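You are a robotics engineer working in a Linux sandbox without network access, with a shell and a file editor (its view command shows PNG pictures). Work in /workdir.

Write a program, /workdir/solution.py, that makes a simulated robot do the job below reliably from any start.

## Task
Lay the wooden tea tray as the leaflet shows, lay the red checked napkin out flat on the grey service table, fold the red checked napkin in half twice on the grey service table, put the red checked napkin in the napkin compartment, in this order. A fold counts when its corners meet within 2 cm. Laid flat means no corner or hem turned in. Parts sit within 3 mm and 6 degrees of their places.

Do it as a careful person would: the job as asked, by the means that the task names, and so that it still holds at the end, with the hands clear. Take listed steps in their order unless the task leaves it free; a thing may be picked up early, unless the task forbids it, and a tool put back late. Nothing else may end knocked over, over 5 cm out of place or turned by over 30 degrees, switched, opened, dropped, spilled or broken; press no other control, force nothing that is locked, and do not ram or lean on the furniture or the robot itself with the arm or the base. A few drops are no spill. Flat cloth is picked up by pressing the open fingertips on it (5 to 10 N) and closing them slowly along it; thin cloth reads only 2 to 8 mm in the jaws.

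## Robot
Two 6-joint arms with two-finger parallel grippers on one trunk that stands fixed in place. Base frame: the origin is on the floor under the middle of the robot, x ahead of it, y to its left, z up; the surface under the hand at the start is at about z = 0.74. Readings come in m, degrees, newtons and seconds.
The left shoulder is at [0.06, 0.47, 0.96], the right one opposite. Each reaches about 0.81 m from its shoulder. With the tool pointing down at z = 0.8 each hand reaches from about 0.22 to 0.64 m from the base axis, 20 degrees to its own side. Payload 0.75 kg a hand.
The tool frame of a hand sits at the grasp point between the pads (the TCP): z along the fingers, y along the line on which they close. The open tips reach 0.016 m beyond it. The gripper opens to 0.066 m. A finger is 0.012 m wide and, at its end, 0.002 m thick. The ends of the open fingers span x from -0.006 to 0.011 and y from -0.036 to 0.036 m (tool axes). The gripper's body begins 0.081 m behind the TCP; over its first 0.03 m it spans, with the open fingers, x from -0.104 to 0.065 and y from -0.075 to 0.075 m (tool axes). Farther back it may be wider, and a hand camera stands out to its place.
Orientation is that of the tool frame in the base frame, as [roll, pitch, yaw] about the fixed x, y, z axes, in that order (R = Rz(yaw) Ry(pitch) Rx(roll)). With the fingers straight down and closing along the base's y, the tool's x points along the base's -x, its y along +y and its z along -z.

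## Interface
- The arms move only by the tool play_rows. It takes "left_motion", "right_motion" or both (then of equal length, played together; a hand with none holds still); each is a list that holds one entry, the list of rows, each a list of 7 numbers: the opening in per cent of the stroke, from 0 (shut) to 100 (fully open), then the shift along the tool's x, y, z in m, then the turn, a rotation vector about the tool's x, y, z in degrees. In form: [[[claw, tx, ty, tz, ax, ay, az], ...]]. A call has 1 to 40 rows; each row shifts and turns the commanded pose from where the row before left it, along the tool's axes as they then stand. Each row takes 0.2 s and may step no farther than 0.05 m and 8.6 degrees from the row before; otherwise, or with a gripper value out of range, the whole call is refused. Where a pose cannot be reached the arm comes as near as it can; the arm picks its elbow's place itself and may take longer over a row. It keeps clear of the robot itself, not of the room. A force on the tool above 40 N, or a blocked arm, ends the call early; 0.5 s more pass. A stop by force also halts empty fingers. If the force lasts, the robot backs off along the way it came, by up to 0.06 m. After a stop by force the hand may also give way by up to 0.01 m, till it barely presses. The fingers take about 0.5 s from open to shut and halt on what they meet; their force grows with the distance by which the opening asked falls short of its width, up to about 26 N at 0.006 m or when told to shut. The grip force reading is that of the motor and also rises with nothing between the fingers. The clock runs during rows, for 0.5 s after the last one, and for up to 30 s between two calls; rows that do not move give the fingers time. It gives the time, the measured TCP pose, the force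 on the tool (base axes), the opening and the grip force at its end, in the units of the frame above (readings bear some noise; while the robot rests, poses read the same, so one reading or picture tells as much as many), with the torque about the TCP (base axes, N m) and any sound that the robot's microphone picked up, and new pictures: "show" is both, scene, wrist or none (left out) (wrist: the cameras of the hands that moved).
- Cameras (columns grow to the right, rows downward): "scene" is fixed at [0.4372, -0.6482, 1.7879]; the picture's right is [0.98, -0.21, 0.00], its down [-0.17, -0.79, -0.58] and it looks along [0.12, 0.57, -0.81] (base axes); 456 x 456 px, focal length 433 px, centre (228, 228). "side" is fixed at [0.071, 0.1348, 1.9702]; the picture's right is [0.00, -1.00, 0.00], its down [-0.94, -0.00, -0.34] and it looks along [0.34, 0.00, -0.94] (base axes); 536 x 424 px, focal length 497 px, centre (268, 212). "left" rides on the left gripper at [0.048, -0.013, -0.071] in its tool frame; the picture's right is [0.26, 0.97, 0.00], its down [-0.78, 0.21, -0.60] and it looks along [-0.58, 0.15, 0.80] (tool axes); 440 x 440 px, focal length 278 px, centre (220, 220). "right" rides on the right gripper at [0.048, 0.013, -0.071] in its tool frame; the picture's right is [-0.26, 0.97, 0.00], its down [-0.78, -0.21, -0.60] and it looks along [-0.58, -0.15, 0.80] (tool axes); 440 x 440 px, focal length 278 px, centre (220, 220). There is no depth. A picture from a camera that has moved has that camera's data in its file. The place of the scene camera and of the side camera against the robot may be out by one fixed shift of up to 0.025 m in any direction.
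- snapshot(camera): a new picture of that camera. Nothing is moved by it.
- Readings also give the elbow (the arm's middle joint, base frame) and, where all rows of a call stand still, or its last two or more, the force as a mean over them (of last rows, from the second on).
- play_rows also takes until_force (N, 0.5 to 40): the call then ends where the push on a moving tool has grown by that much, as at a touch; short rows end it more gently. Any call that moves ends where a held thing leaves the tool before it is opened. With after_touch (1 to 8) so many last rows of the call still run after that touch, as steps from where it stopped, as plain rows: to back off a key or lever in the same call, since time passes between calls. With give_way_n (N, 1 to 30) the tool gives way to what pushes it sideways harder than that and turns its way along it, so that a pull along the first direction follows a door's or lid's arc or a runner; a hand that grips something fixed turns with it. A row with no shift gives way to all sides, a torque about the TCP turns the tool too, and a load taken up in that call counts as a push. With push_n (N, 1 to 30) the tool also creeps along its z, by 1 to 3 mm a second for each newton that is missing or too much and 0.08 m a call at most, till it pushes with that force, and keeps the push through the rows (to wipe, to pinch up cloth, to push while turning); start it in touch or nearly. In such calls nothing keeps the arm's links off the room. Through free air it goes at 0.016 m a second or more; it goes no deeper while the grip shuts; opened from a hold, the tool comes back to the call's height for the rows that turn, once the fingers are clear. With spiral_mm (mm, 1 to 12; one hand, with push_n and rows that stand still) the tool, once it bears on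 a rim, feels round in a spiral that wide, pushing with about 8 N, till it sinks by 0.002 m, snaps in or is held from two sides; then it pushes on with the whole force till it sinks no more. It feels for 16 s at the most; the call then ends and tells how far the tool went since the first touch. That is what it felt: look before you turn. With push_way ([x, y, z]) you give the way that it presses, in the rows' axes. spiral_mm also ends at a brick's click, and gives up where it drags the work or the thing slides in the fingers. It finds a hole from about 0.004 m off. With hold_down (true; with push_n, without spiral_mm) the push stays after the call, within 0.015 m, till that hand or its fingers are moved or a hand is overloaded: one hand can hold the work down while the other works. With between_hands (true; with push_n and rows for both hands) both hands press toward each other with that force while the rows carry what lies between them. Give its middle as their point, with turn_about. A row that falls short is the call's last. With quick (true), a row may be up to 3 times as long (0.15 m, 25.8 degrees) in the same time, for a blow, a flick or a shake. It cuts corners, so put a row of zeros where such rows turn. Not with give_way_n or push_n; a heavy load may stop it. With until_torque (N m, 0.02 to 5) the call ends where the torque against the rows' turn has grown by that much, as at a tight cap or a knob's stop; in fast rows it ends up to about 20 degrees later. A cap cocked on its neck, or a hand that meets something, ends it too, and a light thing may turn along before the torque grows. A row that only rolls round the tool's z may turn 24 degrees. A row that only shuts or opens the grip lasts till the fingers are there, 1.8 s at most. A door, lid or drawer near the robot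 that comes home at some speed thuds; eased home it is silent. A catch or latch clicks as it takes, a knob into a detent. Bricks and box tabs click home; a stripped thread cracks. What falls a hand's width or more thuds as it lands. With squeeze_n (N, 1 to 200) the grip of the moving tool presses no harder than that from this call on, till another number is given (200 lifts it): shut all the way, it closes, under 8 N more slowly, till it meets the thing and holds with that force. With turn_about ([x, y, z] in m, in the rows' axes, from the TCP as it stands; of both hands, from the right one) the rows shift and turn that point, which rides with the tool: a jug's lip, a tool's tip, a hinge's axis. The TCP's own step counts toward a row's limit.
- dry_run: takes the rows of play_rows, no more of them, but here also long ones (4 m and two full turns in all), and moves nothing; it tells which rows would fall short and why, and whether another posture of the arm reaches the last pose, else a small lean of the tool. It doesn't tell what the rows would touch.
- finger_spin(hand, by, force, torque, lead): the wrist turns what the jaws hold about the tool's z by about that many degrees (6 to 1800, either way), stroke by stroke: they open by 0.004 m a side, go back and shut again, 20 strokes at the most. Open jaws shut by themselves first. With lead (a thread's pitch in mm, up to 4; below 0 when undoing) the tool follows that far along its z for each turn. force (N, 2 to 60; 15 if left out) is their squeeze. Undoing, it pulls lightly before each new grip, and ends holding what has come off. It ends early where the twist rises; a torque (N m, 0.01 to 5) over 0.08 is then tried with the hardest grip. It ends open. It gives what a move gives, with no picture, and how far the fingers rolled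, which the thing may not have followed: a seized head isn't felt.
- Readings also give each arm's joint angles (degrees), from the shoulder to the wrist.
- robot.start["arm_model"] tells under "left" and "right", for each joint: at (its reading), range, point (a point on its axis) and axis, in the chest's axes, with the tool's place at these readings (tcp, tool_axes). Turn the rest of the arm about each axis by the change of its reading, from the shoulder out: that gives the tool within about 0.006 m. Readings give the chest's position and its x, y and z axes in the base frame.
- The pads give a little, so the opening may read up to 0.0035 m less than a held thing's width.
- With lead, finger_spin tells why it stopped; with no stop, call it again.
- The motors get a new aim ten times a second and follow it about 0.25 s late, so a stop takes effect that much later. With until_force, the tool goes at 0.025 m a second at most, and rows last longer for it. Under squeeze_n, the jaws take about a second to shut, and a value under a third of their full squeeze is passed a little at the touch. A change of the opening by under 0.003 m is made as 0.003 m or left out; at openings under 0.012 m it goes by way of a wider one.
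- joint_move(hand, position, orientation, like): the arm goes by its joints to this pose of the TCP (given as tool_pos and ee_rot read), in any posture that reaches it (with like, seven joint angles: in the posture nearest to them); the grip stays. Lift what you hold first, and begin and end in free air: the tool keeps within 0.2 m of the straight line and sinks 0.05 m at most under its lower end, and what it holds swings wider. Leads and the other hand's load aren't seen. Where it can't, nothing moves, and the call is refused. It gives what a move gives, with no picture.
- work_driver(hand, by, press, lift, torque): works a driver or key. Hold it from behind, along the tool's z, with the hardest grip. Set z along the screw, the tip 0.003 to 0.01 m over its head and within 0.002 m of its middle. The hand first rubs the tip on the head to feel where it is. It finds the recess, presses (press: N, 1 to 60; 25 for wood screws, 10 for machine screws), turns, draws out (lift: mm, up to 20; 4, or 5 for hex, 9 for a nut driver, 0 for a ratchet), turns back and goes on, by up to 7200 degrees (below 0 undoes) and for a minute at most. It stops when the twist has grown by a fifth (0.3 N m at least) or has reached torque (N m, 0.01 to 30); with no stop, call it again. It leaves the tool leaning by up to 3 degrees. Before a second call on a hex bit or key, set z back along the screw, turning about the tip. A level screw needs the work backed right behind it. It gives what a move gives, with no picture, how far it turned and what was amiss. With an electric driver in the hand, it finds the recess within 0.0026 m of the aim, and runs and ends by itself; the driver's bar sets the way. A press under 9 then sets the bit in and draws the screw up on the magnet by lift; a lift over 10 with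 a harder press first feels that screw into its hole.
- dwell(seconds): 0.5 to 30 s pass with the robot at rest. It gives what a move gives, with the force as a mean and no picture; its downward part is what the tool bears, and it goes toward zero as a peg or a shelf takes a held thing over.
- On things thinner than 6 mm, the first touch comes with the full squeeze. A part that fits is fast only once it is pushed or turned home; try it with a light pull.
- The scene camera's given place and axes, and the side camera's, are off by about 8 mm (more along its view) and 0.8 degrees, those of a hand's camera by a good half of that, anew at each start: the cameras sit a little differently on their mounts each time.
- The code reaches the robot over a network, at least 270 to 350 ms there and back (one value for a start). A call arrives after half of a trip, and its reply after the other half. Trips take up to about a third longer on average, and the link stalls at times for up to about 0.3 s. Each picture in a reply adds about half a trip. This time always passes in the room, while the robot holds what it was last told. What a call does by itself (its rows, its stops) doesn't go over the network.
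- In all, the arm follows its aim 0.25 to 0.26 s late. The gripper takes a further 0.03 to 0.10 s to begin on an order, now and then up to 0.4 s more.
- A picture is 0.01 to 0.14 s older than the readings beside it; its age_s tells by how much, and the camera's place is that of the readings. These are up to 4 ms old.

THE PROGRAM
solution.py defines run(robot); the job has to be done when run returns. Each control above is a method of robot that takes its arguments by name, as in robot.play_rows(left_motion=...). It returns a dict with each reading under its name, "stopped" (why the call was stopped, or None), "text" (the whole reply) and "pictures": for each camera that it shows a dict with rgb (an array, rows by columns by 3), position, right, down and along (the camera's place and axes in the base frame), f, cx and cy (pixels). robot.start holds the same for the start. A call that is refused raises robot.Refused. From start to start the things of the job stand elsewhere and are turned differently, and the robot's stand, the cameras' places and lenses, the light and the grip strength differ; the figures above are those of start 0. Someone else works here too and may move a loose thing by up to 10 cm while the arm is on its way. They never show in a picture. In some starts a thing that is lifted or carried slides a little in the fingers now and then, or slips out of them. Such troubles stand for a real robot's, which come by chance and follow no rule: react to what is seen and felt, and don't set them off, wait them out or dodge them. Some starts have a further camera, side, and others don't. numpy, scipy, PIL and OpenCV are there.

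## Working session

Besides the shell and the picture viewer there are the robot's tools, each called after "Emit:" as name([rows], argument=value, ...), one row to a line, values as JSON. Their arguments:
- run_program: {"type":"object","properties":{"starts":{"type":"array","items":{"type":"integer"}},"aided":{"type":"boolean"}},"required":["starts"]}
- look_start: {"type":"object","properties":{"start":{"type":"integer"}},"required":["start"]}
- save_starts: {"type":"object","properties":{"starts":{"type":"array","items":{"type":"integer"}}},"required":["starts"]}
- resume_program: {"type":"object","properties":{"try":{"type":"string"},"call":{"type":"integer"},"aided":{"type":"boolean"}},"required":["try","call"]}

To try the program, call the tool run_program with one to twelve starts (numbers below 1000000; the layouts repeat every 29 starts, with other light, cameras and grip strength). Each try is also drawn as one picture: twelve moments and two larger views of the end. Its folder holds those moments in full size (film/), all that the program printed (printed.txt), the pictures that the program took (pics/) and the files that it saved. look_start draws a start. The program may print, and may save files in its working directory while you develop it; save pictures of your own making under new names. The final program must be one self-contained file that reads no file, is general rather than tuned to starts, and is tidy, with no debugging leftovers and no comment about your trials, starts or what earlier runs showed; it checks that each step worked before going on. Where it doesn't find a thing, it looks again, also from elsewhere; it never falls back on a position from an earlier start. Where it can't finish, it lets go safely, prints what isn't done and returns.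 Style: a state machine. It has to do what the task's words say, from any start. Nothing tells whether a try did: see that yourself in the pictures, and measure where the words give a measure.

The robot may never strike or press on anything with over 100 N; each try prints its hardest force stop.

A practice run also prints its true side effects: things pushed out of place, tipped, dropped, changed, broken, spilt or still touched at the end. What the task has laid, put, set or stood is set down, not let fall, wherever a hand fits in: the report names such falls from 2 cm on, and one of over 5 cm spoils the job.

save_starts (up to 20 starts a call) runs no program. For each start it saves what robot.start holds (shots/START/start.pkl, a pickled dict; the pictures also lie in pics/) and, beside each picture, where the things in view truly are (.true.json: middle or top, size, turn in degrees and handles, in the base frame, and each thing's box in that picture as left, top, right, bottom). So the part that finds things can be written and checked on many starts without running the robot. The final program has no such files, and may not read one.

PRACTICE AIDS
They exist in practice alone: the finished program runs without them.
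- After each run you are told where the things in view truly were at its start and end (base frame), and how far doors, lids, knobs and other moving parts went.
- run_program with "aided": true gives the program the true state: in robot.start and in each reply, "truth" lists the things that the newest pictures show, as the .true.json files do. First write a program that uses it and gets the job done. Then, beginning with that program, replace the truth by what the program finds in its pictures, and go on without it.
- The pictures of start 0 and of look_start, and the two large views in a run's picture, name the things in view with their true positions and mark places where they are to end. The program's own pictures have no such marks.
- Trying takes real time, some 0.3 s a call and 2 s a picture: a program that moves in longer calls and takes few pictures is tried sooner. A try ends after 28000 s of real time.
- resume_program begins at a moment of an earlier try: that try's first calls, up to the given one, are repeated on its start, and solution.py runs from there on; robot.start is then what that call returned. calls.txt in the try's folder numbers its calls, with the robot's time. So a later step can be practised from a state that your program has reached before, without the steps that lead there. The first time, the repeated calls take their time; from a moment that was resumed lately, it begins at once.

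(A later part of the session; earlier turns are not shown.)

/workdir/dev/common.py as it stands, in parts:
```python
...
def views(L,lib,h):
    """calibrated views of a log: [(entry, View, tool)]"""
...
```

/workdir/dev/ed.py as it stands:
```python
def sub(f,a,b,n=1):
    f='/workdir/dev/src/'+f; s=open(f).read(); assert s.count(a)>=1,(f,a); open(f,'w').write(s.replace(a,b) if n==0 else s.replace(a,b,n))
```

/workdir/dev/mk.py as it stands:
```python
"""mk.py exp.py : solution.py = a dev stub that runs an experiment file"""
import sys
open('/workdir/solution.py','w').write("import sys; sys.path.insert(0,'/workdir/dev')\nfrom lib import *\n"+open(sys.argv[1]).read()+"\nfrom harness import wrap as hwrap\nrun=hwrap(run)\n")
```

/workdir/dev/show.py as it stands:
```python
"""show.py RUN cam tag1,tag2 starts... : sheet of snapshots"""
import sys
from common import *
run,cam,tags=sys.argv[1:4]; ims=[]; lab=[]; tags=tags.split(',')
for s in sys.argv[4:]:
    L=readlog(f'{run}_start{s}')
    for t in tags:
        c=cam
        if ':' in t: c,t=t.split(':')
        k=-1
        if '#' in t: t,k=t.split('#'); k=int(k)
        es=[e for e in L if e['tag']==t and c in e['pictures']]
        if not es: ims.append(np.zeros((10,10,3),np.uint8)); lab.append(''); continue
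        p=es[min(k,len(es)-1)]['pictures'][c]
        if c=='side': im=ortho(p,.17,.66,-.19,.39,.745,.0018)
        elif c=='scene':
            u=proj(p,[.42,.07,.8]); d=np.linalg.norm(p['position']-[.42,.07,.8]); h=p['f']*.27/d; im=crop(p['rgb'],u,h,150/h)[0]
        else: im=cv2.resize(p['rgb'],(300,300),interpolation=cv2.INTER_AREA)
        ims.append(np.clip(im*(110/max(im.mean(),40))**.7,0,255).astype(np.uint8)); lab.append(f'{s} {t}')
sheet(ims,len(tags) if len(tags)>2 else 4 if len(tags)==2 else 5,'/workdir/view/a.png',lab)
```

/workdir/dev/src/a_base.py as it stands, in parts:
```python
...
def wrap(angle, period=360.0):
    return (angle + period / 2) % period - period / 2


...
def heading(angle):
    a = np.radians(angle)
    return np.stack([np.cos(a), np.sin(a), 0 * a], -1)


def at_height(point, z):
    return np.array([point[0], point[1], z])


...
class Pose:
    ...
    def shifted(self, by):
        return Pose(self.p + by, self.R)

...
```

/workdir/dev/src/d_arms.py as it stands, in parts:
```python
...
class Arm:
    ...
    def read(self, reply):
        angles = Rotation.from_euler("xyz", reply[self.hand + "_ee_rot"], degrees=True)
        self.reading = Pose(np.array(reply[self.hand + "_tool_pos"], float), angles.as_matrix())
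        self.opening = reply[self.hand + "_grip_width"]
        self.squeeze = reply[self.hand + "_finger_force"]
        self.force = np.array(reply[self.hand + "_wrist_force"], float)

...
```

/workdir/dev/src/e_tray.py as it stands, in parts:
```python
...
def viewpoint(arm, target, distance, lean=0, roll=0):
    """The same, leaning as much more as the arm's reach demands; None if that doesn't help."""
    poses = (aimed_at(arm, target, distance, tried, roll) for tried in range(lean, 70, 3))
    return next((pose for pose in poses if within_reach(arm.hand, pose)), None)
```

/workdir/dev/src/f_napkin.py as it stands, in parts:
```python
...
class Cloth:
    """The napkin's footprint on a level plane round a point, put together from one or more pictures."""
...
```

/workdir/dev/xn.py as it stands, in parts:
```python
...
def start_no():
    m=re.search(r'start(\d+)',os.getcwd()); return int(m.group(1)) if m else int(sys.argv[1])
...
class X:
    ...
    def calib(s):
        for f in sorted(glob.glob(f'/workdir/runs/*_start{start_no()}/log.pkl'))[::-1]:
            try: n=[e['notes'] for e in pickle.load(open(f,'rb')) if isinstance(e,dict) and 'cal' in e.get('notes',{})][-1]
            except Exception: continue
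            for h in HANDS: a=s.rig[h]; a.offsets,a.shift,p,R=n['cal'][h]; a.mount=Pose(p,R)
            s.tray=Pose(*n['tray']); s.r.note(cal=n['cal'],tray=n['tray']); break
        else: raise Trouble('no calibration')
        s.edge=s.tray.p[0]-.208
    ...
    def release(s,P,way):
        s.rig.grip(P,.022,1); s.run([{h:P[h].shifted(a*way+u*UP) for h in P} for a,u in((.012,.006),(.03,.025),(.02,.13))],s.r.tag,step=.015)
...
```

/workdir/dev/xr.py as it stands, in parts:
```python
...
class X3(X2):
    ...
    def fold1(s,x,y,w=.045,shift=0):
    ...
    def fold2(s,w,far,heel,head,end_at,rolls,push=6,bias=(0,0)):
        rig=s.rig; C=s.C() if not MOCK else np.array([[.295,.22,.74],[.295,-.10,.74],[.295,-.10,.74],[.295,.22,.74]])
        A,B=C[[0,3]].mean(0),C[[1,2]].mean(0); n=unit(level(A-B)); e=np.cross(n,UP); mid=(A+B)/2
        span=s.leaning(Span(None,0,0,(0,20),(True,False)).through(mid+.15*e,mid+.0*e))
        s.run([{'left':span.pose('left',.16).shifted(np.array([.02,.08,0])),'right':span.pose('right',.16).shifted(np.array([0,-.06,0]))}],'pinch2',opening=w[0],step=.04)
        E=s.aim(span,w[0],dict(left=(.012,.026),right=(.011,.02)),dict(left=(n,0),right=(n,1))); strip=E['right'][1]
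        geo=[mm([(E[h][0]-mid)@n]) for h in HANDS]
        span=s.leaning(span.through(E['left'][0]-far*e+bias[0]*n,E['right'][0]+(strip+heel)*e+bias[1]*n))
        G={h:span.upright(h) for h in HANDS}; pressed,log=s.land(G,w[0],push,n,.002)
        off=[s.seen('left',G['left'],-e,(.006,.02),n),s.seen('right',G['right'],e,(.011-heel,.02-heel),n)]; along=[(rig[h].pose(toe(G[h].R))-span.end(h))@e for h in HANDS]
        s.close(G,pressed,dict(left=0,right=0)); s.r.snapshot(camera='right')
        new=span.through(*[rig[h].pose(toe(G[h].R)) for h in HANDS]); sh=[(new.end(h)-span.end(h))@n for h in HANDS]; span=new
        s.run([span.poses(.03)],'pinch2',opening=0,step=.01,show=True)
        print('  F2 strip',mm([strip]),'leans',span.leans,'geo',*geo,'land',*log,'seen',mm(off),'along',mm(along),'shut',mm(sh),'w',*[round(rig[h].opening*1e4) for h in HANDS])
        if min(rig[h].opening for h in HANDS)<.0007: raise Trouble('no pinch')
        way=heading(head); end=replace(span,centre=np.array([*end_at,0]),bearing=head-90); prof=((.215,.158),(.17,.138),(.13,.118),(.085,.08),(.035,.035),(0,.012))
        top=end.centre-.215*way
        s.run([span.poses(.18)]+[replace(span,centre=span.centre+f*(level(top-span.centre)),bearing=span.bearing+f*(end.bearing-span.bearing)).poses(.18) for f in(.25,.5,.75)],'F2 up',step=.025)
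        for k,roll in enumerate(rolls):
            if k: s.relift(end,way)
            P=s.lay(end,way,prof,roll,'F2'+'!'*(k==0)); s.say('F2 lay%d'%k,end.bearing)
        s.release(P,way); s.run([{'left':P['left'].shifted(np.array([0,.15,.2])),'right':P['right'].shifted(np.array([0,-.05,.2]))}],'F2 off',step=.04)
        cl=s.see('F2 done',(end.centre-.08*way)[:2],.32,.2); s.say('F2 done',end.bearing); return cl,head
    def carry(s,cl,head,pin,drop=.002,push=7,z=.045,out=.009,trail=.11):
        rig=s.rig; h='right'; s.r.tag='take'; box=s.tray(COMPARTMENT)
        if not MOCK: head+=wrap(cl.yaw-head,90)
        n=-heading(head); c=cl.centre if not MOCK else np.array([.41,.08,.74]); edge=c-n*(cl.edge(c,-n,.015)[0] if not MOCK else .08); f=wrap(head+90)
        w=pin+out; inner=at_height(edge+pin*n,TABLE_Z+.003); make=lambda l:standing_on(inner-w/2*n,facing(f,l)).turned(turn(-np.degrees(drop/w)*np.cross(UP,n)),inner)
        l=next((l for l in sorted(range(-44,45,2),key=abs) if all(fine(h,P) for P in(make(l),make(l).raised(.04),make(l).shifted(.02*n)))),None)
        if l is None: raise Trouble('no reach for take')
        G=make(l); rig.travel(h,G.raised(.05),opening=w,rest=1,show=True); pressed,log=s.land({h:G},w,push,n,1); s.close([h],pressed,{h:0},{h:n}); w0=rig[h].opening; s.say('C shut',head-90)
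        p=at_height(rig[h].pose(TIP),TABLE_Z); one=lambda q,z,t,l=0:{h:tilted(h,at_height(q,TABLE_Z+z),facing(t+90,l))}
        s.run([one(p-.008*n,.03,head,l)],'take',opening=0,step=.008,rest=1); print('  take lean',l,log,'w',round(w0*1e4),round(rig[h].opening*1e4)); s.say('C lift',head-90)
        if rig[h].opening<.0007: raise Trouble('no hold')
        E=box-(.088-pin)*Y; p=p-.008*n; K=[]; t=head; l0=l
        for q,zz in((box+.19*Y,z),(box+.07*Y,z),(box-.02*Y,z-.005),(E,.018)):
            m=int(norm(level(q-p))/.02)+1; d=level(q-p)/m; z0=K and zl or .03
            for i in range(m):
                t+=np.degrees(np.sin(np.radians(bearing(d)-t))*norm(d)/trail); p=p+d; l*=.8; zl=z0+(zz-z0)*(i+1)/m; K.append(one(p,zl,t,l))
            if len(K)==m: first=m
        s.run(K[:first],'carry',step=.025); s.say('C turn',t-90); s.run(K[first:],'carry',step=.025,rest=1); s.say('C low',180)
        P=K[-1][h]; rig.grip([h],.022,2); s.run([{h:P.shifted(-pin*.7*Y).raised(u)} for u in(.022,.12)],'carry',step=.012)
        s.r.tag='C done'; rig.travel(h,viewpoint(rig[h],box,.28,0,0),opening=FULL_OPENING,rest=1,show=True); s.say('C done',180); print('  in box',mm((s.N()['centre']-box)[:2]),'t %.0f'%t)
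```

Emit:
run_program(starts=[8,9,15,17,21,25,37,38,44,46,50,54], aided=true)

```text
start 8: the program ran to its end; ended at 100 s after 42 calls; force stops 0; side effects: none; picture: runs/025_start8/film.png
truly, at the start (base frame, m): small steel teapot middle [0.56, 0.443, 0.78], turned 32.0 degrees; tea infuser middle [0.292, 0.388, 0.764], turned -69.0 degrees; teapot lid middle [0.387, 0.442, 0.755], turned -68.0 degrees; clay cup middle [0.42, 0.318, 0.771], turned -158.0 degrees; red checked napkin middle [0.433, 0.08, 0.741], its own corners [[0.254, 0.235, 0.741], [0.279, -0.087, 0.741], [0.601, -0.069, 0.744], [0.576, 0.253, 0.741]], 100% lying open; grey service table top [0.52, 0.04, 0.74], turned -90.0 degrees; napkin compartment top [0.319, -0.305, 0.746], turned -90.0 degrees; wooden tea tray middle [0.388, -0.305, 0.753], turned -90.0 degrees
truly, at the end (base frame, m): small steel teapot middle [0.56, 0.443, 0.78], turned 32.0 degrees; tea infuser middle [0.292, 0.388, 0.764], turned -69.0 degrees; teapot lid middle [0.387, 0.442, 0.755], turned -68.0 degrees; clay cup middle [0.42, 0.318, 0.771], turned -158.0 degrees; red checked napkin middle [0.355, 0.101, 0.747], its own corners [[0.426, 0.019, 0.741], [0.435, 0.03, 0.743], [0.439, 0.039, 0.742], [0.436, 0.03, 0.741]], 27% lying open; grey service table top [0.52, 0.04, 0.74], turned -90.0 degrees; napkin compartment top [0.319, -0.305, 0.746], turned -90.0 degrees; wooden tea tray middle [0.388, -0.305, 0.753], turned -90.0 degrees; tea tray leaflet middle [0.704, -0.167, 0.873], turned -83.0 degrees
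Traceback (most recent call last):
  File "/workdir/dev/harness.py", line 27, in run
    try: fn(r)
         ~~^^^
  File "solution.py", line 11, in run
    s.rig.park('left'); s.carry(cl,head,.026)
                        ~~~~~~~^^^^^^^^^^^^^^
  File "/workdir/dev/xr.py", line 65, in carry
    n=-heading(head); c=cl.centre if not MOCK else np.array([.41,.08,.74]); edge=c-n*(cl.edge(c,-n,.015)[0] if not MOCK else .08); f=wrap(head+90)
                                                                                      ~~~~~~~^^^^^^^^^^^
  File "/workdir/dev/src/f_napkin.py", line 89, in edge
    raise Trouble("an edge of the napkin is hidden")
lib.Trouble: an edge of the napkin is hidden
lib.Trouble: an edge of the napkin is hidden | real 325

start 9: the program ran to its end; ended at 142 s after 61 calls; force stops 0; side effects: none; picture: runs/025_start9/film.png
truly, at the start (base frame, m): small steel teapot middle [0.533, 0.534, 0.78], turned -125.0 degrees; tea infuser middle [0.425, 0.307, 0.764], turned 35.0 degrees; teapot lid middle [0.285, 0.337, 0.755], turned 0.0 degrees; clay cup middle [0.36, 0.516, 0.771], turned 153.0 degrees; red checked napkin middle [0.439, 0.065, 0.74], its own corners [[0.236, 0.186, 0.741], [0.317, -0.126, 0.741], [0.631, -0.052, 0.741], [0.55, 0.261, 0.741]], 100% lying open; grey service table top [0.57, 0.09, 0.74], turned -90.0 degrees; napkin compartment top [0.369, -0.255, 0.746], turned -90.0 degrees; wooden tea tray middle [0.438, -0.255, 0.753], turned -90.0 degrees
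truly, at the end (base frame, m): small steel teapot middle [0.533, 0.534, 0.78], turned -125.0 degrees; tea infuser middle [0.425, 0.307, 0.764], turned 35.0 degrees; teapot lid middle [0.285, 0.337, 0.755], turned 0.0 degrees; clay cup middle [0.36, 0.516, 0.771], turned 153.0 degrees; red checked napkin middle [0.365, -0.236, 0.752], its own corners [[0.466, -0.163, 0.748], [0.463, -0.167, 0.749], [0.307, -0.127, 0.787], [0.321, -0.14, 0.761]], 32% lying open; grey service table top [0.57, 0.09, 0.74], turned -90.0 degrees; napkin compartment top [0.369, -0.255, 0.746], turned -90.0 degrees; wooden tea tray middle [0.438, -0.255, 0.753], turned -90.0 degrees
  in box -3,18 t 269 | real 472

start 15: the program ran to its end; ended at 136 s after 58 calls; force stops 0; side effects: none; picture: runs/025_start15/film.png
truly, at the start (base frame, m): small steel teapot middle [0.591, 0.38, 0.78], turned -140.0 degrees; tea infuser middle [0.345, 0.328, 0.764], turned -103.0 degrees; teapot lid middle [0.457, 0.404, 0.755], turned -177.0 degrees; clay cup middle [0.439, 0.546, 0.771], turned 44.0 degrees; red checked napkin middle [0.467, 0.069, 0.74], its own corners [[0.267, 0.196, 0.741], [0.339, -0.119, 0.741], [0.655, -0.053, 0.746], [0.583, 0.262, 0.741]], 100% lying open; grey service table top [0.57, 0.09, 0.74], turned -90.0 degrees; napkin compartment top [0.369, -0.255, 0.746], turned -90.0 degrees; wooden tea tray middle [0.438, -0.255, 0.753], turned -90.0 degrees
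truly, at the end (base frame, m): small steel teapot middle [0.591, 0.38, 0.78], turned -140.0 degrees; tea infuser middle [0.345, 0.328, 0.764], turned -103.0 degrees; teapot lid middle [0.457, 0.404, 0.755], turned -177.0 degrees; clay cup middle [0.439, 0.546, 0.771], turned 44.0 degrees; red checked napkin middle [0.359, -0.221, 0.756], its own corners [[0.471, -0.164, 0.769], [0.468, -0.168, 0.763], [0.261, -0.116, 0.758], [0.284, -0.106, 0.768]], 35% lying open; grey service table top [0.57, 0.09, 0.74], turned -90.0 degrees; napkin compartment top [0.369, -0.255, 0.746], turned -90.0 degrees; wooden tea tray middle [0.438, -0.255, 0.753], turned -90.0 degrees; tea tray leaflet middle [0.745, -0.227, 0.873], turned -87.0 degrees
  in box -9,36 t 270 | real 437

start 17: the program ran to its end; ended at 134 s after 57 calls; force stops 0; side effects: none; picture: runs/025_start17/film.png
truly, at the start (base frame, m): small steel teapot middle [0.604, 0.325, 0.78], turned -82.0 degrees; tea infuser middle [0.387, 0.353, 0.764], turned -89.0 degrees; teapot lid middle [0.368, 0.518, 0.755], turned 15.0 degrees; clay cup middle [0.497, 0.596, 0.771], turned 27.0 degrees; red checked napkin middle [0.412, 0.103, 0.74], its own corners [[0.209, 0.225, 0.74], [0.289, -0.088, 0.741], [0.604, -0.014, 0.741], [0.523, 0.299, 0.741]], 100% lying open; grey service table top [0.57, 0.09, 0.74], turned -90.0 degrees; napkin compartment top [0.369, -0.255, 0.746], turned -90.0 degrees; wooden tea tray middle [0.438, -0.255, 0.753], turned -90.0 degrees
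truly, at the end (base frame, m): small steel teapot middle [0.604, 0.325, 0.78], turned -82.0 degrees; tea infuser middle [0.387, 0.353, 0.764], turned -89.0 degrees; teapot lid middle [0.368, 0.518, 0.755], turned 15.0 degrees; clay cup middle [0.497, 0.596, 0.771], turned 27.0 degrees; red checked napkin middle [0.375, -0.244, 0.75], its own corners [[0.468, -0.182, 0.747], [0.449, -0.179, 0.75], [0.452, -0.167, 0.748], [0.459, -0.171, 0.747]], 27% lying open; grey service table top [0.57, 0.09, 0.74], turned -90.0 degrees; napkin compartment top [0.369, -0.255, 0.746], turned -90.0 degrees; wooden tea tray middle [0.438, -0.255, 0.753], turned -90.0 degrees
  in box 5,10 t 269 | real 451

start 21: the program ran to its end; ended at 75 s after 28 calls; force stops 0; side effects: bt napkin is still touched; picture: runs/025_start21/film.png
truly, at the start (base frame, m): small steel teapot middle [0.552, 0.508, 0.78], turned -7.0 degrees; tea infuser middle [0.471, 0.34, 0.764], turned 47.0 degrees; teapot lid middle [0.632, 0.29, 0.755], turned 68.0 degrees; clay cup middle [0.289, 0.48, 0.771], turned 123.0 degrees; red checked napkin middle [0.453, 0.127, 0.74], its own corners [[0.279, 0.287, 0.741], [0.294, -0.035, 0.741], [0.617, -0.027, 0.741], [0.602, 0.296, 0.741]], 100% lying open; grey service table top [0.57, 0.09, 0.74], turned -90.0 degrees; napkin compartment top [0.369, -0.255, 0.746], turned -90.0 degrees; wooden tea tray middle [0.438, -0.255, 0.753], turned -90.0 degrees
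truly, at the end (base frame, m): small steel teapot middle [0.552, 0.508, 0.78], turned -7.0 degrees; tea infuser middle [0.471, 0.34, 0.764], turned 47.0 degrees; teapot lid middle [0.632, 0.29, 0.755], turned 68.0 degrees; clay cup middle [0.289, 0.48, 0.771], turned 123.0 degrees; red checked napkin middle [0.393, 0.069, 0.746], its own corners [[0.341, 0.242, 0.741], [0.318, -0.081, 0.742], [0.319, -0.081, 0.741], [0.342, 0.233, 0.741]], 46% lying open; grey service table top [0.57, 0.09, 0.74], turned -90.0 degrees; napkin compartment top [0.369, -0.255, 0.746], turned -90.0 degrees; wooden tea tray middle [0.438, -0.255, 0.753], turned -90.0 degrees; tea tray leaflet middle [0.768, 0.002, 0.873], turned -86.0 degrees
Traceback (most recent call last):
  File "/workdir/dev/harness.py", line 27, in run
    try: fn(r)
         ~~^^^
  File "solution.py", line 10, in run
    cl,head=s.fold2((w,w),far,heel,head,(min(.33,s.tray.p[0]-.1),.10) if head==180 else (.345,.0),[15])
            ~~~~~~~^^^^^^^^^^^^^^^^^^^^^^^^^^^^^^^^^^^^^^^^^^^^^^^^^^^^^^^^^^^^^^^^^^^^^^^^^^^^^^^^^^^^
  File "/workdir/dev/xr.py", line 53, in fold2
    if min(rig[h].opening for h in HANDS)<.0007: raise Trouble('no pinch')
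                                                 ^^^^^^^^^^^^^^^^^^^^^^^^^
lib.Trouble: no pinch
lib.Trouble: no pinch | real 241

start 25: the program ran to its end; ended at 105 s after 39 calls; force stops 0; side effects: none; picture: runs/025_start25/film.png
truly, at the start (base frame, m): small steel teapot middle [0.621, 0.435, 0.78], turned 65.0 degrees; tea infuser middle [0.486, 0.322, 0.764], turned 172.0 degrees; teapot lid middle [0.316, 0.312, 0.755], turned 99.0 degrees; clay cup middle [0.493, 0.578, 0.771], turned -99.0 degrees; red checked napkin middle [0.468, 0.088, 0.74], its own corners [[0.337, 0.285, 0.741], [0.276, -0.033, 0.741], [0.592, -0.1, 0.741], [0.653, 0.217, 0.741]], 100% lying open; grey service table top [0.57, 0.09, 0.74], turned -90.0 degrees; napkin compartment top [0.369, -0.255, 0.746], turned -90.0 degrees; wooden tea tray middle [0.438, -0.255, 0.753], turned -90.0 degrees
truly, at the end (base frame, m): small steel teapot middle [0.621, 0.435, 0.78], turned 65.0 degrees; tea infuser middle [0.486, 0.322, 0.764], turned 172.0 degrees; teapot lid middle [0.316, 0.312, 0.755], turned 99.0 degrees; clay cup middle [0.493, 0.578, 0.771], turned -99.0 degrees; red checked napkin middle [0.405, 0.133, 0.745], its own corners [[0.473, 0.035, 0.741], [0.479, 0.039, 0.742], [0.529, 0.164, 0.741], [0.442, 0.137, 0.74]], 32% lying open; grey service table top [0.57, 0.09, 0.74], turned -90.0 degrees; napkin compartment top [0.369, -0.255, 0.746], turned -90.0 degrees; wooden tea tray middle [0.438, -0.255, 0.753], turned -90.0 degrees; tea tray leaflet middle [0.766, -0.18, 0.873], turned -101.0 degrees
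Traceback (most recent call last):
  File "/workdir/dev/harness.py", line 27, in run
    try: fn(r)
         ~~^^^
  File "solution.py", line 11, in run
    s.rig.park('left'); s.carry(cl,head,.026)
                        ~~~~~~~^^^^^^^^^^^^^^
  File "/workdir/dev/xr.py", line 65, in carry
    n=-heading(head); c=cl.centre if not MOCK else np.array([.41,.08,.74]); edge=c-n*(cl.edge(c,-n,.015)[0] if not MOCK else .08); f=wrap(head+90)
                                                                                      ~~~~~~~^^^^^^^^^^^
  File "/workdir/dev/src/f_napkin.py", line 89, in edge
    raise Trouble("an edge of the napkin is hidden")
lib.Trouble: an edge of the napkin is hidden
lib.Trouble: an edge of the napkin is hidden | real 363

start 37: the program ran to its end; ended at 152 s after 56 calls; force stops 0; side effects: none; picture: runs/025_start37/film.png
truly, at the start (base frame, m): small steel teapot middle [0.56, 0.443, 0.78], turned 32.0 degrees; tea infuser middle [0.292, 0.388, 0.764], turned -69.0 degrees; teapot lid middle [0.387, 0.442, 0.755], turned -68.0 degrees; clay cup middle [0.42, 0.318, 0.771], turned -158.0 degrees; red checked napkin middle [0.433, 0.08, 0.741], its own corners [[0.254, 0.235, 0.741], [0.279, -0.087, 0.741], [0.601, -0.069, 0.744], [0.576, 0.253, 0.741]], 100% lying open; grey service table top [0.52, 0.04, 0.74], turned -90.0 degrees; napkin compartment top [0.319, -0.305, 0.746], turned -90.0 degrees; wooden tea tray middle [0.388, -0.305, 0.753], turned -90.0 degrees
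truly, at the end (base frame, m): small steel teapot middle [0.56, 0.443, 0.78], turned 32.0 degrees; tea infuser middle [0.292, 0.388, 0.764], turned -69.0 degrees; teapot lid middle [0.387, 0.442, 0.755], turned -68.0 degrees; clay cup middle [0.42, 0.318, 0.771], turned -158.0 degrees; red checked napkin middle [0.33, -0.293, 0.751], its own corners [[0.418, -0.232, 0.749], [0.368, -0.224, 0.75], [0.405, -0.211, 0.747], [0.418, -0.214, 0.748]], 26% lying open; grey service table top [0.52, 0.04, 0.74], turned -90.0 degrees; napkin compartment top [0.319, -0.305, 0.746], turned -90.0 degrees; wooden tea tray middle [0.388, -0.305, 0.753], turned -90.0 degrees
  in box 11,12 t 268 | real 539

start 38: the program ran to its end; ended at 111 s after 45 calls; force stops 0; side effects: none; picture: runs/025_start38/film.png
truly, at the start (base frame, m): small steel teapot middle [0.533, 0.534, 0.78], turned -125.0 degrees; tea infuser middle [0.425, 0.307, 0.764], turned 35.0 degrees; teapot lid middle [0.285, 0.337, 0.755], turned 0.0 degrees; clay cup middle [0.36, 0.516, 0.771], turned 153.0 degrees; red checked napkin middle [0.439, 0.065, 0.74], its own corners [[0.236, 0.186, 0.741], [0.317, -0.126, 0.741], [0.631, -0.052, 0.741], [0.55, 0.261, 0.741]], 100% lying open; grey service table top [0.57, 0.09, 0.74], turned -90.0 degrees; napkin compartment top [0.369, -0.255, 0.746], turned -90.0 degrees; wooden tea tray middle [0.438, -0.255, 0.753], turned -90.0 degrees
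truly, at the end (base frame, m): small steel teapot middle [0.533, 0.534, 0.78], turned -125.0 degrees; tea infuser middle [0.425, 0.307, 0.764], turned 35.0 degrees; teapot lid middle [0.285, 0.337, 0.755], turned 0.0 degrees; clay cup middle [0.36, 0.516, 0.771], turned 153.0 degrees; red checked napkin middle [0.439, 0.148, 0.762], its own corners [[0.46, 0.053, 0.743], [0.464, 0.053, 0.743], [0.548, 0.151, 0.741], [0.443, 0.185, 0.742]], 20% lying open; grey service table top [0.57, 0.09, 0.74], turned -90.0 degrees; napkin compartment top [0.369, -0.255, 0.746], turned -90.0 degrees; wooden tea tray middle [0.438, -0.255, 0.753], turned -90.0 degrees; tea tray leaflet middle [0.774, -0.092, 0.873], turned -92.0 degrees
Traceback (most recent call last):
  File "/workdir/dev/harness.py", line 27, in run
    try: fn(r)
         ~~^^^
  File "solution.py", line 11, in run
    s.rig.park('left'); s.carry(cl,head,.026)
                        ~~~~~~~^^^^^^^^^^^^^^
  File "/workdir/dev/xr.py", line 68, in carry
    if l is None: raise Trouble('no reach for take')
                  ^^^^^^^^^^^^^^^^^^^^^^^^^^^^^^^^^^
lib.Trouble: no reach for take
lib.Trouble: no reach for take | real 386

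start 44: the program ran to its end; ended at 122 s after 45 calls; force stops 0; side effects: none; picture: runs/025_start44/film.png
truly, at the start (base frame, m): small steel teapot middle [0.591, 0.38, 0.78], turned -140.0 degrees; tea infuser middle [0.345, 0.328, 0.764], turned -103.0 degrees; teapot lid middle [0.457, 0.404, 0.755], turned -177.0 degrees; clay cup middle [0.439, 0.546, 0.771], turned 44.0 degrees; red checked napkin middle [0.467, 0.069, 0.74], its own corners [[0.267, 0.196, 0.741], [0.339, -0.119, 0.741], [0.655, -0.053, 0.746], [0.583, 0.262, 0.741]], 100% lying open; grey service table top [0.57, 0.09, 0.74], turned -90.0 degrees; napkin compartment top [0.369, -0.255, 0.746], turned -90.0 degrees; wooden tea tray middle [0.438, -0.255, 0.753], turned -90.0 degrees
truly, at the end (base frame, m): small steel teapot middle [0.591, 0.38, 0.78], turned -140.0 degrees; tea infuser middle [0.345, 0.328, 0.764], turned -103.0 degrees; teapot lid middle [0.457, 0.404, 0.755], turned -177.0 degrees; clay cup middle [0.439, 0.546, 0.771], turned 44.0 degrees; red checked napkin middle [0.439, 0.168, 0.762], its own corners [[0.435, 0.053, 0.741], [0.443, 0.058, 0.745], [0.546, 0.243, 0.741], [0.441, 0.157, 0.74]], 20% lying open; grey service table top [0.57, 0.09, 0.74], turned -90.0 degrees; napkin compartment top [0.369, -0.255, 0.746], turned -90.0 degrees; wooden tea tray middle [0.438, -0.255, 0.753], turned -90.0 degrees; tea tray leaflet middle [0.745, -0.227, 0.873], turned -87.0 degrees
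Traceback (most recent call last):
  File "/workdir/dev/harness.py", line 27, in run
    try: fn(r)
         ~~^^^
  File "solution.py", line 11, in run
    s.rig.park('left'); s.carry(cl,head,.026)
                        ~~~~~~~^^^^^^^^^^^^^^
  File "/workdir/dev/xr.py", line 68, in carry
    if l is None: raise Trouble('no reach for take')
                  ^^^^^^^^^^^^^^^^^^^^^^^^^^^^^^^^^^
lib.Trouble: no reach for take
lib.Trouble: no reach for take | real 416

start 46: the program ran to its end; ended at 165 s after 57 calls; force stops 1, the hardest at 40 N; side effects: none; picture: runs/025_start46/film.png
truly, at the start (base frame, m): small steel teapot middle [0.604, 0.325, 0.78], turned -82.0 degrees; tea infuser middle [0.387, 0.353, 0.764], turned -89.0 degrees; teapot lid middle [0.368, 0.518, 0.755], turned 15.0 degrees; clay cup middle [0.497, 0.596, 0.771], turned 27.0 degrees; red checked napkin middle [0.412, 0.103, 0.74], its own corners [[0.209, 0.225, 0.74], [0.289, -0.088, 0.741], [0.604, -0.014, 0.741], [0.523, 0.299, 0.741]], 100% lying open; grey service table top [0.57, 0.09, 0.74], turned -90.0 degrees; napkin compartment top [0.369, -0.255, 0.746], turned -90.0 degrees; wooden tea tray middle [0.438, -0.255, 0.753], turned -90.0 degrees
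truly, at the end (base frame, m): small steel teapot middle [0.604, 0.325, 0.78], turned -82.0 degrees; tea infuser middle [0.387, 0.353, 0.764], turned -89.0 degrees; teapot lid middle [0.368, 0.518, 0.755], turned 15.0 degrees; clay cup middle [0.497, 0.596, 0.771], turned 27.0 degrees; red checked napkin middle [0.366, -0.226, 0.755], its own corners [[0.448, -0.232, 0.747], [0.451, -0.195, 0.747], [0.44, -0.143, 0.75], [0.439, -0.141, 0.749]], 23% lying open; grey service table top [0.57, 0.09, 0.74], turned -90.0 degrees; napkin compartment top [0.369, -0.255, 0.746], turned -90.0 degrees; wooden tea tray middle [0.438, -0.255, 0.753], turned -90.0 degrees
  in box -5,27 t 269 | real 558

start 50: the program ran to its end; ended at 68 s after 35 calls; force stops 0; side effects: bt napkin is still touched; picture: runs/025_start50/film.png
truly, at the start (base frame, m): small steel teapot middle [0.552, 0.508, 0.78], turned -7.0 degrees; tea infuser middle [0.471, 0.34, 0.764], turned 47.0 degrees; teapot lid middle [0.632, 0.29, 0.755], turned 68.0 degrees; clay cup middle [0.289, 0.48, 0.771], turned 123.0 degrees; red checked napkin middle [0.453, 0.127, 0.74], its own corners [[0.279, 0.287, 0.741], [0.294, -0.035, 0.741], [0.617, -0.027, 0.741], [0.602, 0.296, 0.741]], 100% lying open; grey service table top [0.57, 0.09, 0.74], turned -90.0 degrees; napkin compartment top [0.369, -0.255, 0.746], turned -90.0 degrees; wooden tea tray middle [0.438, -0.255, 0.753], turned -90.0 degrees; tea tray leaflet middle [0.768, 0.002, 0.873], turned -86.0 degrees
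truly, at the end (base frame, m): small steel teapot middle [0.552, 0.508, 0.78], turned -7.0 degrees; tea infuser middle [0.471, 0.34, 0.764], turned 47.0 degrees; teapot lid middle [0.632, 0.29, 0.755], turned 68.0 degrees; clay cup middle [0.289, 0.48, 0.771], turned 123.0 degrees; red checked napkin middle [0.389, 0.068, 0.745], its own corners [[0.343, 0.24, 0.741], [0.299, -0.073, 0.741], [0.308, -0.078, 0.741], [0.348, 0.235, 0.741]], 48% lying open; grey service table top [0.57, 0.09, 0.74], turned -90.0 degrees; napkin compartment top [0.369, -0.255, 0.746], turned -90.0 degrees; wooden tea tray middle [0.438, -0.255, 0.753], turned -90.0 degrees; tea tray leaflet middle [0.768, 0.002, 0.873], turned -86.0 degrees
Traceback (most recent call last):
  File "/workdir/dev/harness.py", line 27, in run
    try: fn(r)
         ~~^^^
  File "solution.py", line 10, in run
    cl,head=s.fold2((w,w),far,heel,head,(min(.33,s.tray.p[0]-.1),.10) if head==180 else (.345,.0),[15])
            ~~~~~~~^^^^^^^^^^^^^^^^^^^^^^^^^^^^^^^^^^^^^^^^^^^^^^^^^^^^^^^^^^^^^^^^^^^^^^^^^^^^^^^^^^^^
  File "/workdir/dev/xr.py", line 53, in fold2
    if min(rig[h].opening for h in HANDS)<.0007: raise Trouble('no pinch')
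                                                 ^^^^^^^^^^^^^^^^^^^^^^^^^
lib.Trouble: no pinch
lib.Trouble: no pinch | real 216

start 54: the program ran to its end; ended at 120 s after 45 calls; force stops 0; side effects: none; picture: runs/025_start54/film.png
truly, at the start (base frame, m): small steel teapot middle [0.621, 0.435, 0.78], turned 65.0 degrees; tea infuser middle [0.486, 0.322, 0.764], turned 172.0 degrees; teapot lid middle [0.316, 0.312, 0.755], turned 99.0 degrees; clay cup middle [0.493, 0.578, 0.771], turned -99.0 degrees; red checked napkin middle [0.468, 0.088, 0.74], its own corners [[0.337, 0.285, 0.741], [0.276, -0.033, 0.741], [0.592, -0.1, 0.741], [0.653, 0.217, 0.741]], 100% lying open; grey service table top [0.57, 0.09, 0.74], turned -90.0 degrees; napkin compartment top [0.369, -0.255, 0.746], turned -90.0 degrees; wooden tea tray middle [0.438, -0.255, 0.753], turned -90.0 degrees
truly, at the end (base frame, m): small steel teapot middle [0.621, 0.435, 0.78], turned 65.0 degrees; tea infuser middle [0.486, 0.322, 0.764], turned 172.0 degrees; teapot lid middle [0.316, 0.312, 0.755], turned 99.0 degrees; clay cup middle [0.493, 0.578, 0.771], turned -99.0 degrees; red checked napkin middle [0.358, 0.046, 0.751], its own corners [[0.384, 0.034, 0.74], [0.412, -0.031, 0.741], [0.471, 0.021, 0.741], [0.409, 0.034, 0.741]], 24% lying open; grey service table top [0.57, 0.09, 0.74], turned -90.0 degrees; napkin compartment top [0.369, -0.255, 0.746], turned -90.0 degrees; wooden tea tray middle [0.438, -0.255, 0.753], turned -90.0 degrees; tea tray leaflet middle [0.766, -0.18, 0.873], turned -101.0 degrees
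Traceback (most recent call last):
  File "/workdir/dev/harness.py", line 27, in run
    try: fn(r)
         ~~^^^
  File "solution.py", line 11, in run
    s.rig.park('left'); s.carry(cl,head,.026)
                        ~~~~~~~^^^^^^^^^^^^^^
  File "/workdir/dev/xr.py", line 65, in carry
    n=-heading(head); c=cl.centre if not MOCK else np.array([.41,.08,.74]); edge=c-n*(cl.edge(c,-n,.015)[0] if not MOCK else .08); f=wrap(head+90)
                                                                                      ~~~~~~~^^^^^^^^^^^
  File "/workdir/dev/src/f_napkin.py", line 89, in edge
    raise Trouble("an edge of the napkin is hidden")
lib.Trouble: an edge of the napkin is hidden
lib.Trouble: an edge of the napkin is hidden | real 432
```

```bash
cd /workdir; cat > dev/o.sh <<'E'
r=$1; shift; for d in $(ls -d /workdir/runs/${r}_start* | sort -t t -k3 -n); do echo "== ${d##*start}"; grep -v -e Traceback -e '^  File' -e '^    ' "$@" $d/out.txt | sed 's/ z [-0-9,]* top/ top/; s/ open [0-9.]*//; s/  */ /g; s/ t[0-9]*$//' | cut -c1-150; done
E
sh dev/o.sh 025
```

```text
== 8
heel -0.002 w 0.046 far 0.006 head 180 tray [ 0.387 -0.305 0.74 ]
 F1 geo -2 2 land 0,0 seen 0,0 w 17 20
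F1 done 0-3 -4,6 1-2 -2,6 top 15 w 217 220
 F2 strip 16 leans (4, 16) geo -2 1 land -2,3 1,1 seen 3,-1 along 2,1 shut 0,1 w 18 42
hang 0-3 -1,-1 1-2 4,-10 2-3 12,17 max 22 top 176 w 17 39
F2 lay0 0-3 -10,-11 1-2 -4,-10 2-3 3,10 max 25 top 28 w 17 40
F2 done 0-3 -10,-11 1-2 -4,-9 2-3 3,9 max 24 top 30 w 658 660
lib.Trouble: an edge of the napkin is hidden
== 9
heel 0.002 w 0.046 far 0.014 head 180 tray [ 0.437 -0.254 0.74 ]
 F1 geo 0 3 land 0,-1 seen 0,1 w 20 20
F1 done 0-3 -5,7 1-2 -4,7 top 16 w 220 220
 F2 strip 16 leans (4, 22) geo 0 2 land -4,0 2,2 seen 2,2 along -2,1 shut -2,3 w 20 24
hang 0-3 61,-106 1-2 2,-94 2-3 76,-27 max 144 top 175 w 20 24
F2 lay0 0-3 32,-95 1-2 -47,-158 2-3 78,53 max 165 top 31 w 20 24
F2 done 0-3 32,-95 1-2 -48,-157 2-3 80,52 max 164 top 35 w 656 660
C shut 0-3 25,-97 1-2 -58,-157 2-3 81,51 max 167 top 35 w 656 44
 take lean -26 ['2'] w 44 28
C lift 0-3 27,-98 1-2 -53,-154 2-3 80,51 max 163 top 32 w 656 28
C turn 0-3 -6,-108 1-2 -90,-150 2-3 81,38 max 175 top 61 w 656 20
C low 0-3 -23,-145 1-2 -41,-155 2-3 14,14 max 167 top 46 w 656 20
C done 0-3 -23,-145 1-2 -40,-156 2-3 13,14 max 168 top 47 w 656 660
 in box -3,18 t 269
== 15
heel 0.006 w 0.046 far 0.006 head 180 tray [ 0.437 -0.256 0.74 ]
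 F1 geo 0 2 land -1,-2 seen -1,-2 w 22 19
F1 done 0-3 -5,7 1-2 -3,6 top 16 w 221 218
 F2 strip 15 leans (4, 18) geo -3 1 land 0,1 seen 1,-1 along 1,0 shut -1,3 w 16 22
hang 0-3 79,-121 1-2 -5,-154 2-3 104,41 max 164 top 178 w 16 22
F2 lay0 0-3 26,-118 1-2 -40,-210 2-3 67,97 max 219 top 35 w 16 22
F2 done 0-3 27,-118 1-2 -41,-212 2-3 68,98 max 220 top 31 w 659 656
C shut 0-3 9,-122 1-2 -67,-207 2-3 77,90 max 223 top 30 w 659 38
 take lean -24 ['1'] w 38 16
C lift 0-3 15,-123 1-2 -59,-211 2-3 74,94 max 224 top 30 w 659 16
C turn 0-3 -17,-125 1-2 -99,-203 2-3 84,84 max 233 top 58 w 659 16
C low 0-3 -57,-187 1-2 -51,-207 2-3 -10,23 max 215 top 44 w 659 16
C done 0-3 -58,-187 1-2 -52,-207 2-3 -10,23 max 216 top 44 w 659 659
 in box -9,36 t 270
== 17
heel -0.002 w 0.054 far 0.014 head 180 tray [ 0.439 -0.253 0.74 ]
 F1 geo -2 -1 land 1,-1 seen 1,0 w 14 20
F1 done 0-3 -4,7 1-2 -2,7 top 16 w 224 218
 F2 strip 15 leans (4, 18) geo -1 4 land 1,0 seen 1,0 along -3,1 shut 1,0 w 17 39
hang 0-3 -1,-1 1-2 1,1 2-3 21,11 max 28 top 180 w 17 39
F2 lay0 0-3 -7,-11 1-2 -4,0 2-3 4,2 max 17 top 30 w 17 39
F2 done 0-3 -8,-11 1-2 -4,0 2-3 3,2 max 17 top 24 w 661 655
C shut 0-3 -9,-11 1-2 -7,1 2-3 2,3 max 18 top 24 w 661 42
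 take lean -16 ['1'] w 42 17
C lift 0-3 -8,-11 1-2 -7,1 2-3 2,3 max 17 top 35 w 661 17
C turn 0-3 -12,-9 1-2 -8,2 2-3 3,2 max 19 top 63 w 661 17
C low 0-3 -11,-9 1-2 -13,3 2-3 4,7 max 22 top 39 w 661 17
C done 0-3 -11,-9 1-2 -12,3 2-3 4,7 max 22 top 30 w 661 661
 in box 5,10 t 269
== 21
heel 0.002 w 0.054 far 0.006 head 180 tray [ 0.439 -0.256 0.74 ]
 F1 geo 1 0 land -1,2 seen -1,1 w 22 24
F1 done 0-3 -5,6 1-2 -1,5 top 15 w 221 224
 F2 strip 15 leans (4, 18) geo -3 0 land 1,1 seen 2,0 along -1,0 shut 0,2 w 16 0
lib.Trouble: no pinch
== 25
heel 0.006 w 0.054 far 0.014 head 180 tray [ 0.437 -0.258 0.74 ]
 F1 geo 2 1 land 0,-2 seen 2,-3 w 21 24
F1 done 0-3 -5,7 1-2 -2,6 top 15 w 222 222
 F2 strip 15 leans (4, 22) geo -6 -1 land 0,2 seen 1,2 along -1,1 shut 1,3 w 39 15
hang 0-3 54,-97 1-2 -9,-88 2-3 78,-8 max 120 top 173 w 24 15
F2 lay0 0-3 31,-102 1-2 -50,-124 2-3 87,27 max 141 top 35 w 24 15
F2 done 0-3 31,-102 1-2 -50,-125 2-3 87,27 max 141 top 34 w 660 660
lib.Trouble: an edge of the napkin is hidden
== 37
heel -0.002 w 0.046 far 0.006 head 215 tray [ 0.388 -0.305 0.74 ]
 F1 geo 1 -1 land 0,-2 seen 0,-2 w 13 19
F1 done 0-3 -6,7 1-2 -4,7 top 15 w 224 218
 F2 strip 14 leans (4, 18) geo -3 3 land -1,0 seen 3,-1 along 1,1 shut -2,-1 w 16 32
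hang 0-3 -1,-5 1-2 5,-6 2-3 15,0 max 26 top 176 w 16 32
 ! F2! 16 ['left hand n: row 4 (row 4: the arm would meet the other arm; short by 0.001']
F2 lay0 0-3 -23,12 1-2 11,21 2-3 1,2 max 36 top 153 w 19 26
 ! F2 lay0 16 ['left hand n: row 1 (row 1: the arm would meet the other arm; short by 0.013']
F2 done 0-3 -25,5 1-2 7,23 2-3 9,4 max 46 top 36 w 659 656
C shut 0-3 -25,1 1-2 0,25 2-3 5,6 max 42 top 36 w 659 19
 take lean -30 ['0'] w 19 19
C lift 0-3 -25,-2 1-2 -4,28 2-3 4,6 max 44 top 44 w 659 19
C turn 0-3 -19,1 1-2 -5,30 2-3 4,7 max 40 top 82 w 659 16
C low 0-3 -18,0 1-2 -15,35 2-3 3,14 max 50 top 60 w 659 16
C done 0-3 -18,0 1-2 -13,37 2-3 3,13 max 51 top 41 w 659 659
 in box 11,12 t 268
== 38
heel 0.002 w 0.046 far 0.014 head 215 tray [ 0.439 -0.255 0.74 ]
 F1 geo 0 -2 land 0,-1 seen 0,-2 w 22 23
F1 done 0-3 -4,7 1-2 0,6 top 15 w 221 223
 F2 strip 16 leans (4, 22) geo -2 4 land -2,0 1,1 seen -2,3 along -1,0 shut -1,2 w 17 16
hang 0-3 58,-152 1-2 -43,-117 2-3 101,-16 max 163 top 179 w 16 14
 ! F2! 15 stopped in row 4 (left hand): the arm was blocked (hand on the other arm); the c []
F2 lay0 0-3 -45,-143 1-2 -103,-48 2-3 65,-91 max 150 top 146 w 16 14
F2 done 0-3 -62,-118 1-2 -125,-32 2-3 67,-88 max 134 top 96 w 656 656
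lib.Trouble: no reach for take
== 44
heel 0.006 w 0.046 far 0.006 head 215 tray [ 0.438 -0.257 0.74 ]
 F1 geo -1 1 land -1,-1 seen -1,-1 w 22 19
F1 done 0-3 -7,7 1-2 -8,8 top 17 w 222 219
 F2 strip 11 leans (4, 20) geo -3 1 land 0,4 -1,0 seen 0,-2 along 1,1 shut -2,1 w 16 22
hang 0-3 55,-134 1-2 -43,-194 2-3 114,68 max 210 top 176 w 16 22
 ! F2! 16 stopped in row 37 (right hand): the held thing left the tool; the commanded pose []
F2 lay0 0-3 -65,-82 1-2 -189,-94 2-3 135,12 max 220 top 135 w 16 0
F2 done 0-3 -65,-82 1-2 -190,-92 2-3 135,10 max 220 top 93 w 658 660
lib.Trouble: no reach for take
== 46
heel -0.002 w 0.054 far 0.014 head 215 tray [ 0.44 -0.254 0.74 ]
 F1 geo -2 -2 land -1,1 seen 0,2 w 14 19
F1 done 0-3 -3,8 1-2 -2,8 top 15 w 224 219
 F2 strip 16 leans (4, 20) geo 0 4 land 1,0 seen 0,0 along 0,-1 shut 1,1 w 17 39
hang 0-3 0,-2 1-2 13,-8 2-3 20,9 max 35 top 177 w 16 38
 ! F2! 16 stopped in row 31 (right hand): the held thing left the tool; the commanded pose []
F2 lay0 0-3 -69,45 1-2 -10,12 2-3 -1,-4 max 83 top 141 w 17 0
 ! F2 lay0 16 stopped in row 13 (right hand): the force on the tool passed its limit at 40 N ( []
 ! F2 off 202 ['left hand n: row 23 (row 23: joint 6 at its end (1 is at the shoulder); sho']
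F2 done 0-3 -69,43 1-2 -12,11 2-3 1,-4 max 84 top 53 w 660 660
C shut 0-3 -82,-1 1-2 -17,2 2-3 4,-3 max 86 top 49 w 660 26
 take lean -28 ['3'] w 26 24
C lift 0-3 -82,-8 1-2 -20,2 2-3 4,-3 max 86 top 52 w 660 24
C turn 0-3 -83,4 1-2 -31,3 2-3 3,-3 max 86 top 68 w 660 23
C low 0-3 -91,-8 1-2 -52,-11 2-3 -2,0 max 91 top 59 w 660 24
C done 0-3 -91,-9 1-2 -52,-11 2-3 -2,-1 max 91 top 56 w 660 660
 in box -5,27 t 269
== 50
heel 0.002 w 0.054 far 0.006 head 215 tray [ 0.44 -0.257 0.74 ]
 F1 geo 0 -1 land 0,-3 -2,2 seen 0,4 w 16 18
F1 done 0-3 -10,8 1-2 -9,7 top 18 w 224 218
 F2 strip 8 leans (4, 18) geo -3 0 land -1,0 seen 0,-2 along -1,1 shut -3,0 w 16 0
lib.Trouble: no pinch
== 54
heel 0.006 w 0.054 far 0.014 head 215 tray [ 0.437 -0.259 0.74 ]
 F1 geo 1 1 land -2,0 seen 0,0 w 18 23
F1 done 0-3 -5,7 1-2 -1,6 top 15 w 216 224
 F2 strip 15 leans (4, 22) geo -6 -1 land 0,3 -1,0 seen -1,-3 along 0,0 shut 0,3 w 18 34
hang 0-3 -16,-2 1-2 -1,-9 2-3 13,14 max 35 top 174 w 18 34
F2 lay0 0-3 -32,27 1-2 -72,-18 2-3 54,-39 max 109 top 47 w 18 21
F2 done 0-3 -20,14 1-2 -78,-9 2-3 43,-46 max 88 top 46 w 660 655
lib.Trouble: an edge of the napkin is hidden
```

```bash
cd /workdir/dev; python3 - <<'E'
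from ed import sub
import re
t=open('xr.py').read()
t=t.replace("""cl=s.see('F2 done',(end.centre-.08*way)[:2],.32,.2); s.say('F2 done',end.bearing); return cl,head""","""s.say('F2 done',end.bearing); return end,head""")
t=t.replace("""s.release(P,way); s.run([{'left':P['left'].shifted(np.array([0,.15,.2])),'right':P['right'].shifted(np.array([0,-.05,.2]))}],'F2 off',step=.04)""",
"""s.release(P,way); s.run([{'left':PARKED['left'],'right':viewpoint(rig['right'],at_height(end.centre-.07*way,TABLE_Z),.22,0,0)}],'F2 off',step=.045,opening=FULL_OPENING,rest=1,show=True)""")
t=t.replace("""        if not MOCK: head+=wrap(cl.yaw-head,90)
        n=-heading(head); c=cl.centre if not MOCK else np.array([.41,.08,.74]); edge=c-n*(cl.edge(c,-n,.015)[0] if not MOCK else .08); f=wrap(head+90)
""","""        n=-heading(head); c=at_height(cl.centre+.07*n,TABLE_Z); f=wrap(head+90)
        try: reach=Cloth([rig.views[h]],c,.16,TABLE_Z+.006).edge(c,-n,.015)[0]
        except Trouble: reach=.075; print('  spine hidden')
        edge=c-n*reach; print('  spine',mm([reach]))
""")
open('xr.py','w').write(t)
E
cat > e3.py <<'E'
from xr import X3,start_no,MOCK
STARTS=[8,9,15,17,21,25,37,38,44,46,50,54]
def run(robot):
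    s=X3(robot); s.calib(); k=STARTS.index(start_no())
    bias=((0,0),(0,-.003),(-.002,-.003))[k%3]; roll=(5,30)[k//3%2]; pin=(.034,.042)[k//6]
    print('bias',bias,'roll',roll,'pin',pin,'tray',s.tray.p)
    s.fold1(max(.44,s.edge+.18),.06,shift=-.0005)
    cl,head=s.fold2((.05,.05),.01,-.0025,180,(min(.33,s.tray.p[0]-.1),.10),[roll],bias=bias)
    s.carry(cl,head,pin)
E
python3 mk.py e3.py; python3 mock.py 8; cat /tmp/mock/out.txt | tail -12; python3 show.py 025 scene "F2 done,C lift,C turn,C low,right:C done" 17 8 37
```

```text
  in box 115,386 t 270 | real 1
calls 54 time 107.4
  F2 strip 16 leans (6, 16) geo 4 4 land 1,-2 seen 0,0 along -3,-2 shut 1,-2 w 20 20
hang      0-3 -322,-18 1-2 -322,-18 z 1,1,4,1 top 5 open 1.0 w 20 20 t59
F2 lay0   0-3 -322,-18 1-2 -322,-18 z 1,1,4,1 top 5 open 1.0 w 20 20 t63
F2 done   0-3 -322,-18 1-2 -322,-18 z 1,1,4,1 top 5 open 1.0 w 660 660 t71
  spine 105
C shut    0-3 -322,-18 1-2 -322,-18 z 1,1,4,1 top 5 open 1.0 w 660 20 t90
  take lean -10 ['-2'] w 20 20
C lift    0-3 -322,-18 1-2 -322,-18 z 1,1,4,1 top 5 open 1.0 w 660 20 t92
C turn    0-3 -21,322 1-2 -21,322 z 1,1,4,1 top 5 open 1.0 w 660 20 t97
C low     0-3 -18,322 1-2 -18,322 z 1,1,4,1 top 5 open 1.0 w 660 20 t100
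C done    0-3 -18,322 1-2 -18,322 z 1,1,4,1 top 5 open 1.0 w 660 660 t107
  in box 115,386 t 270
```

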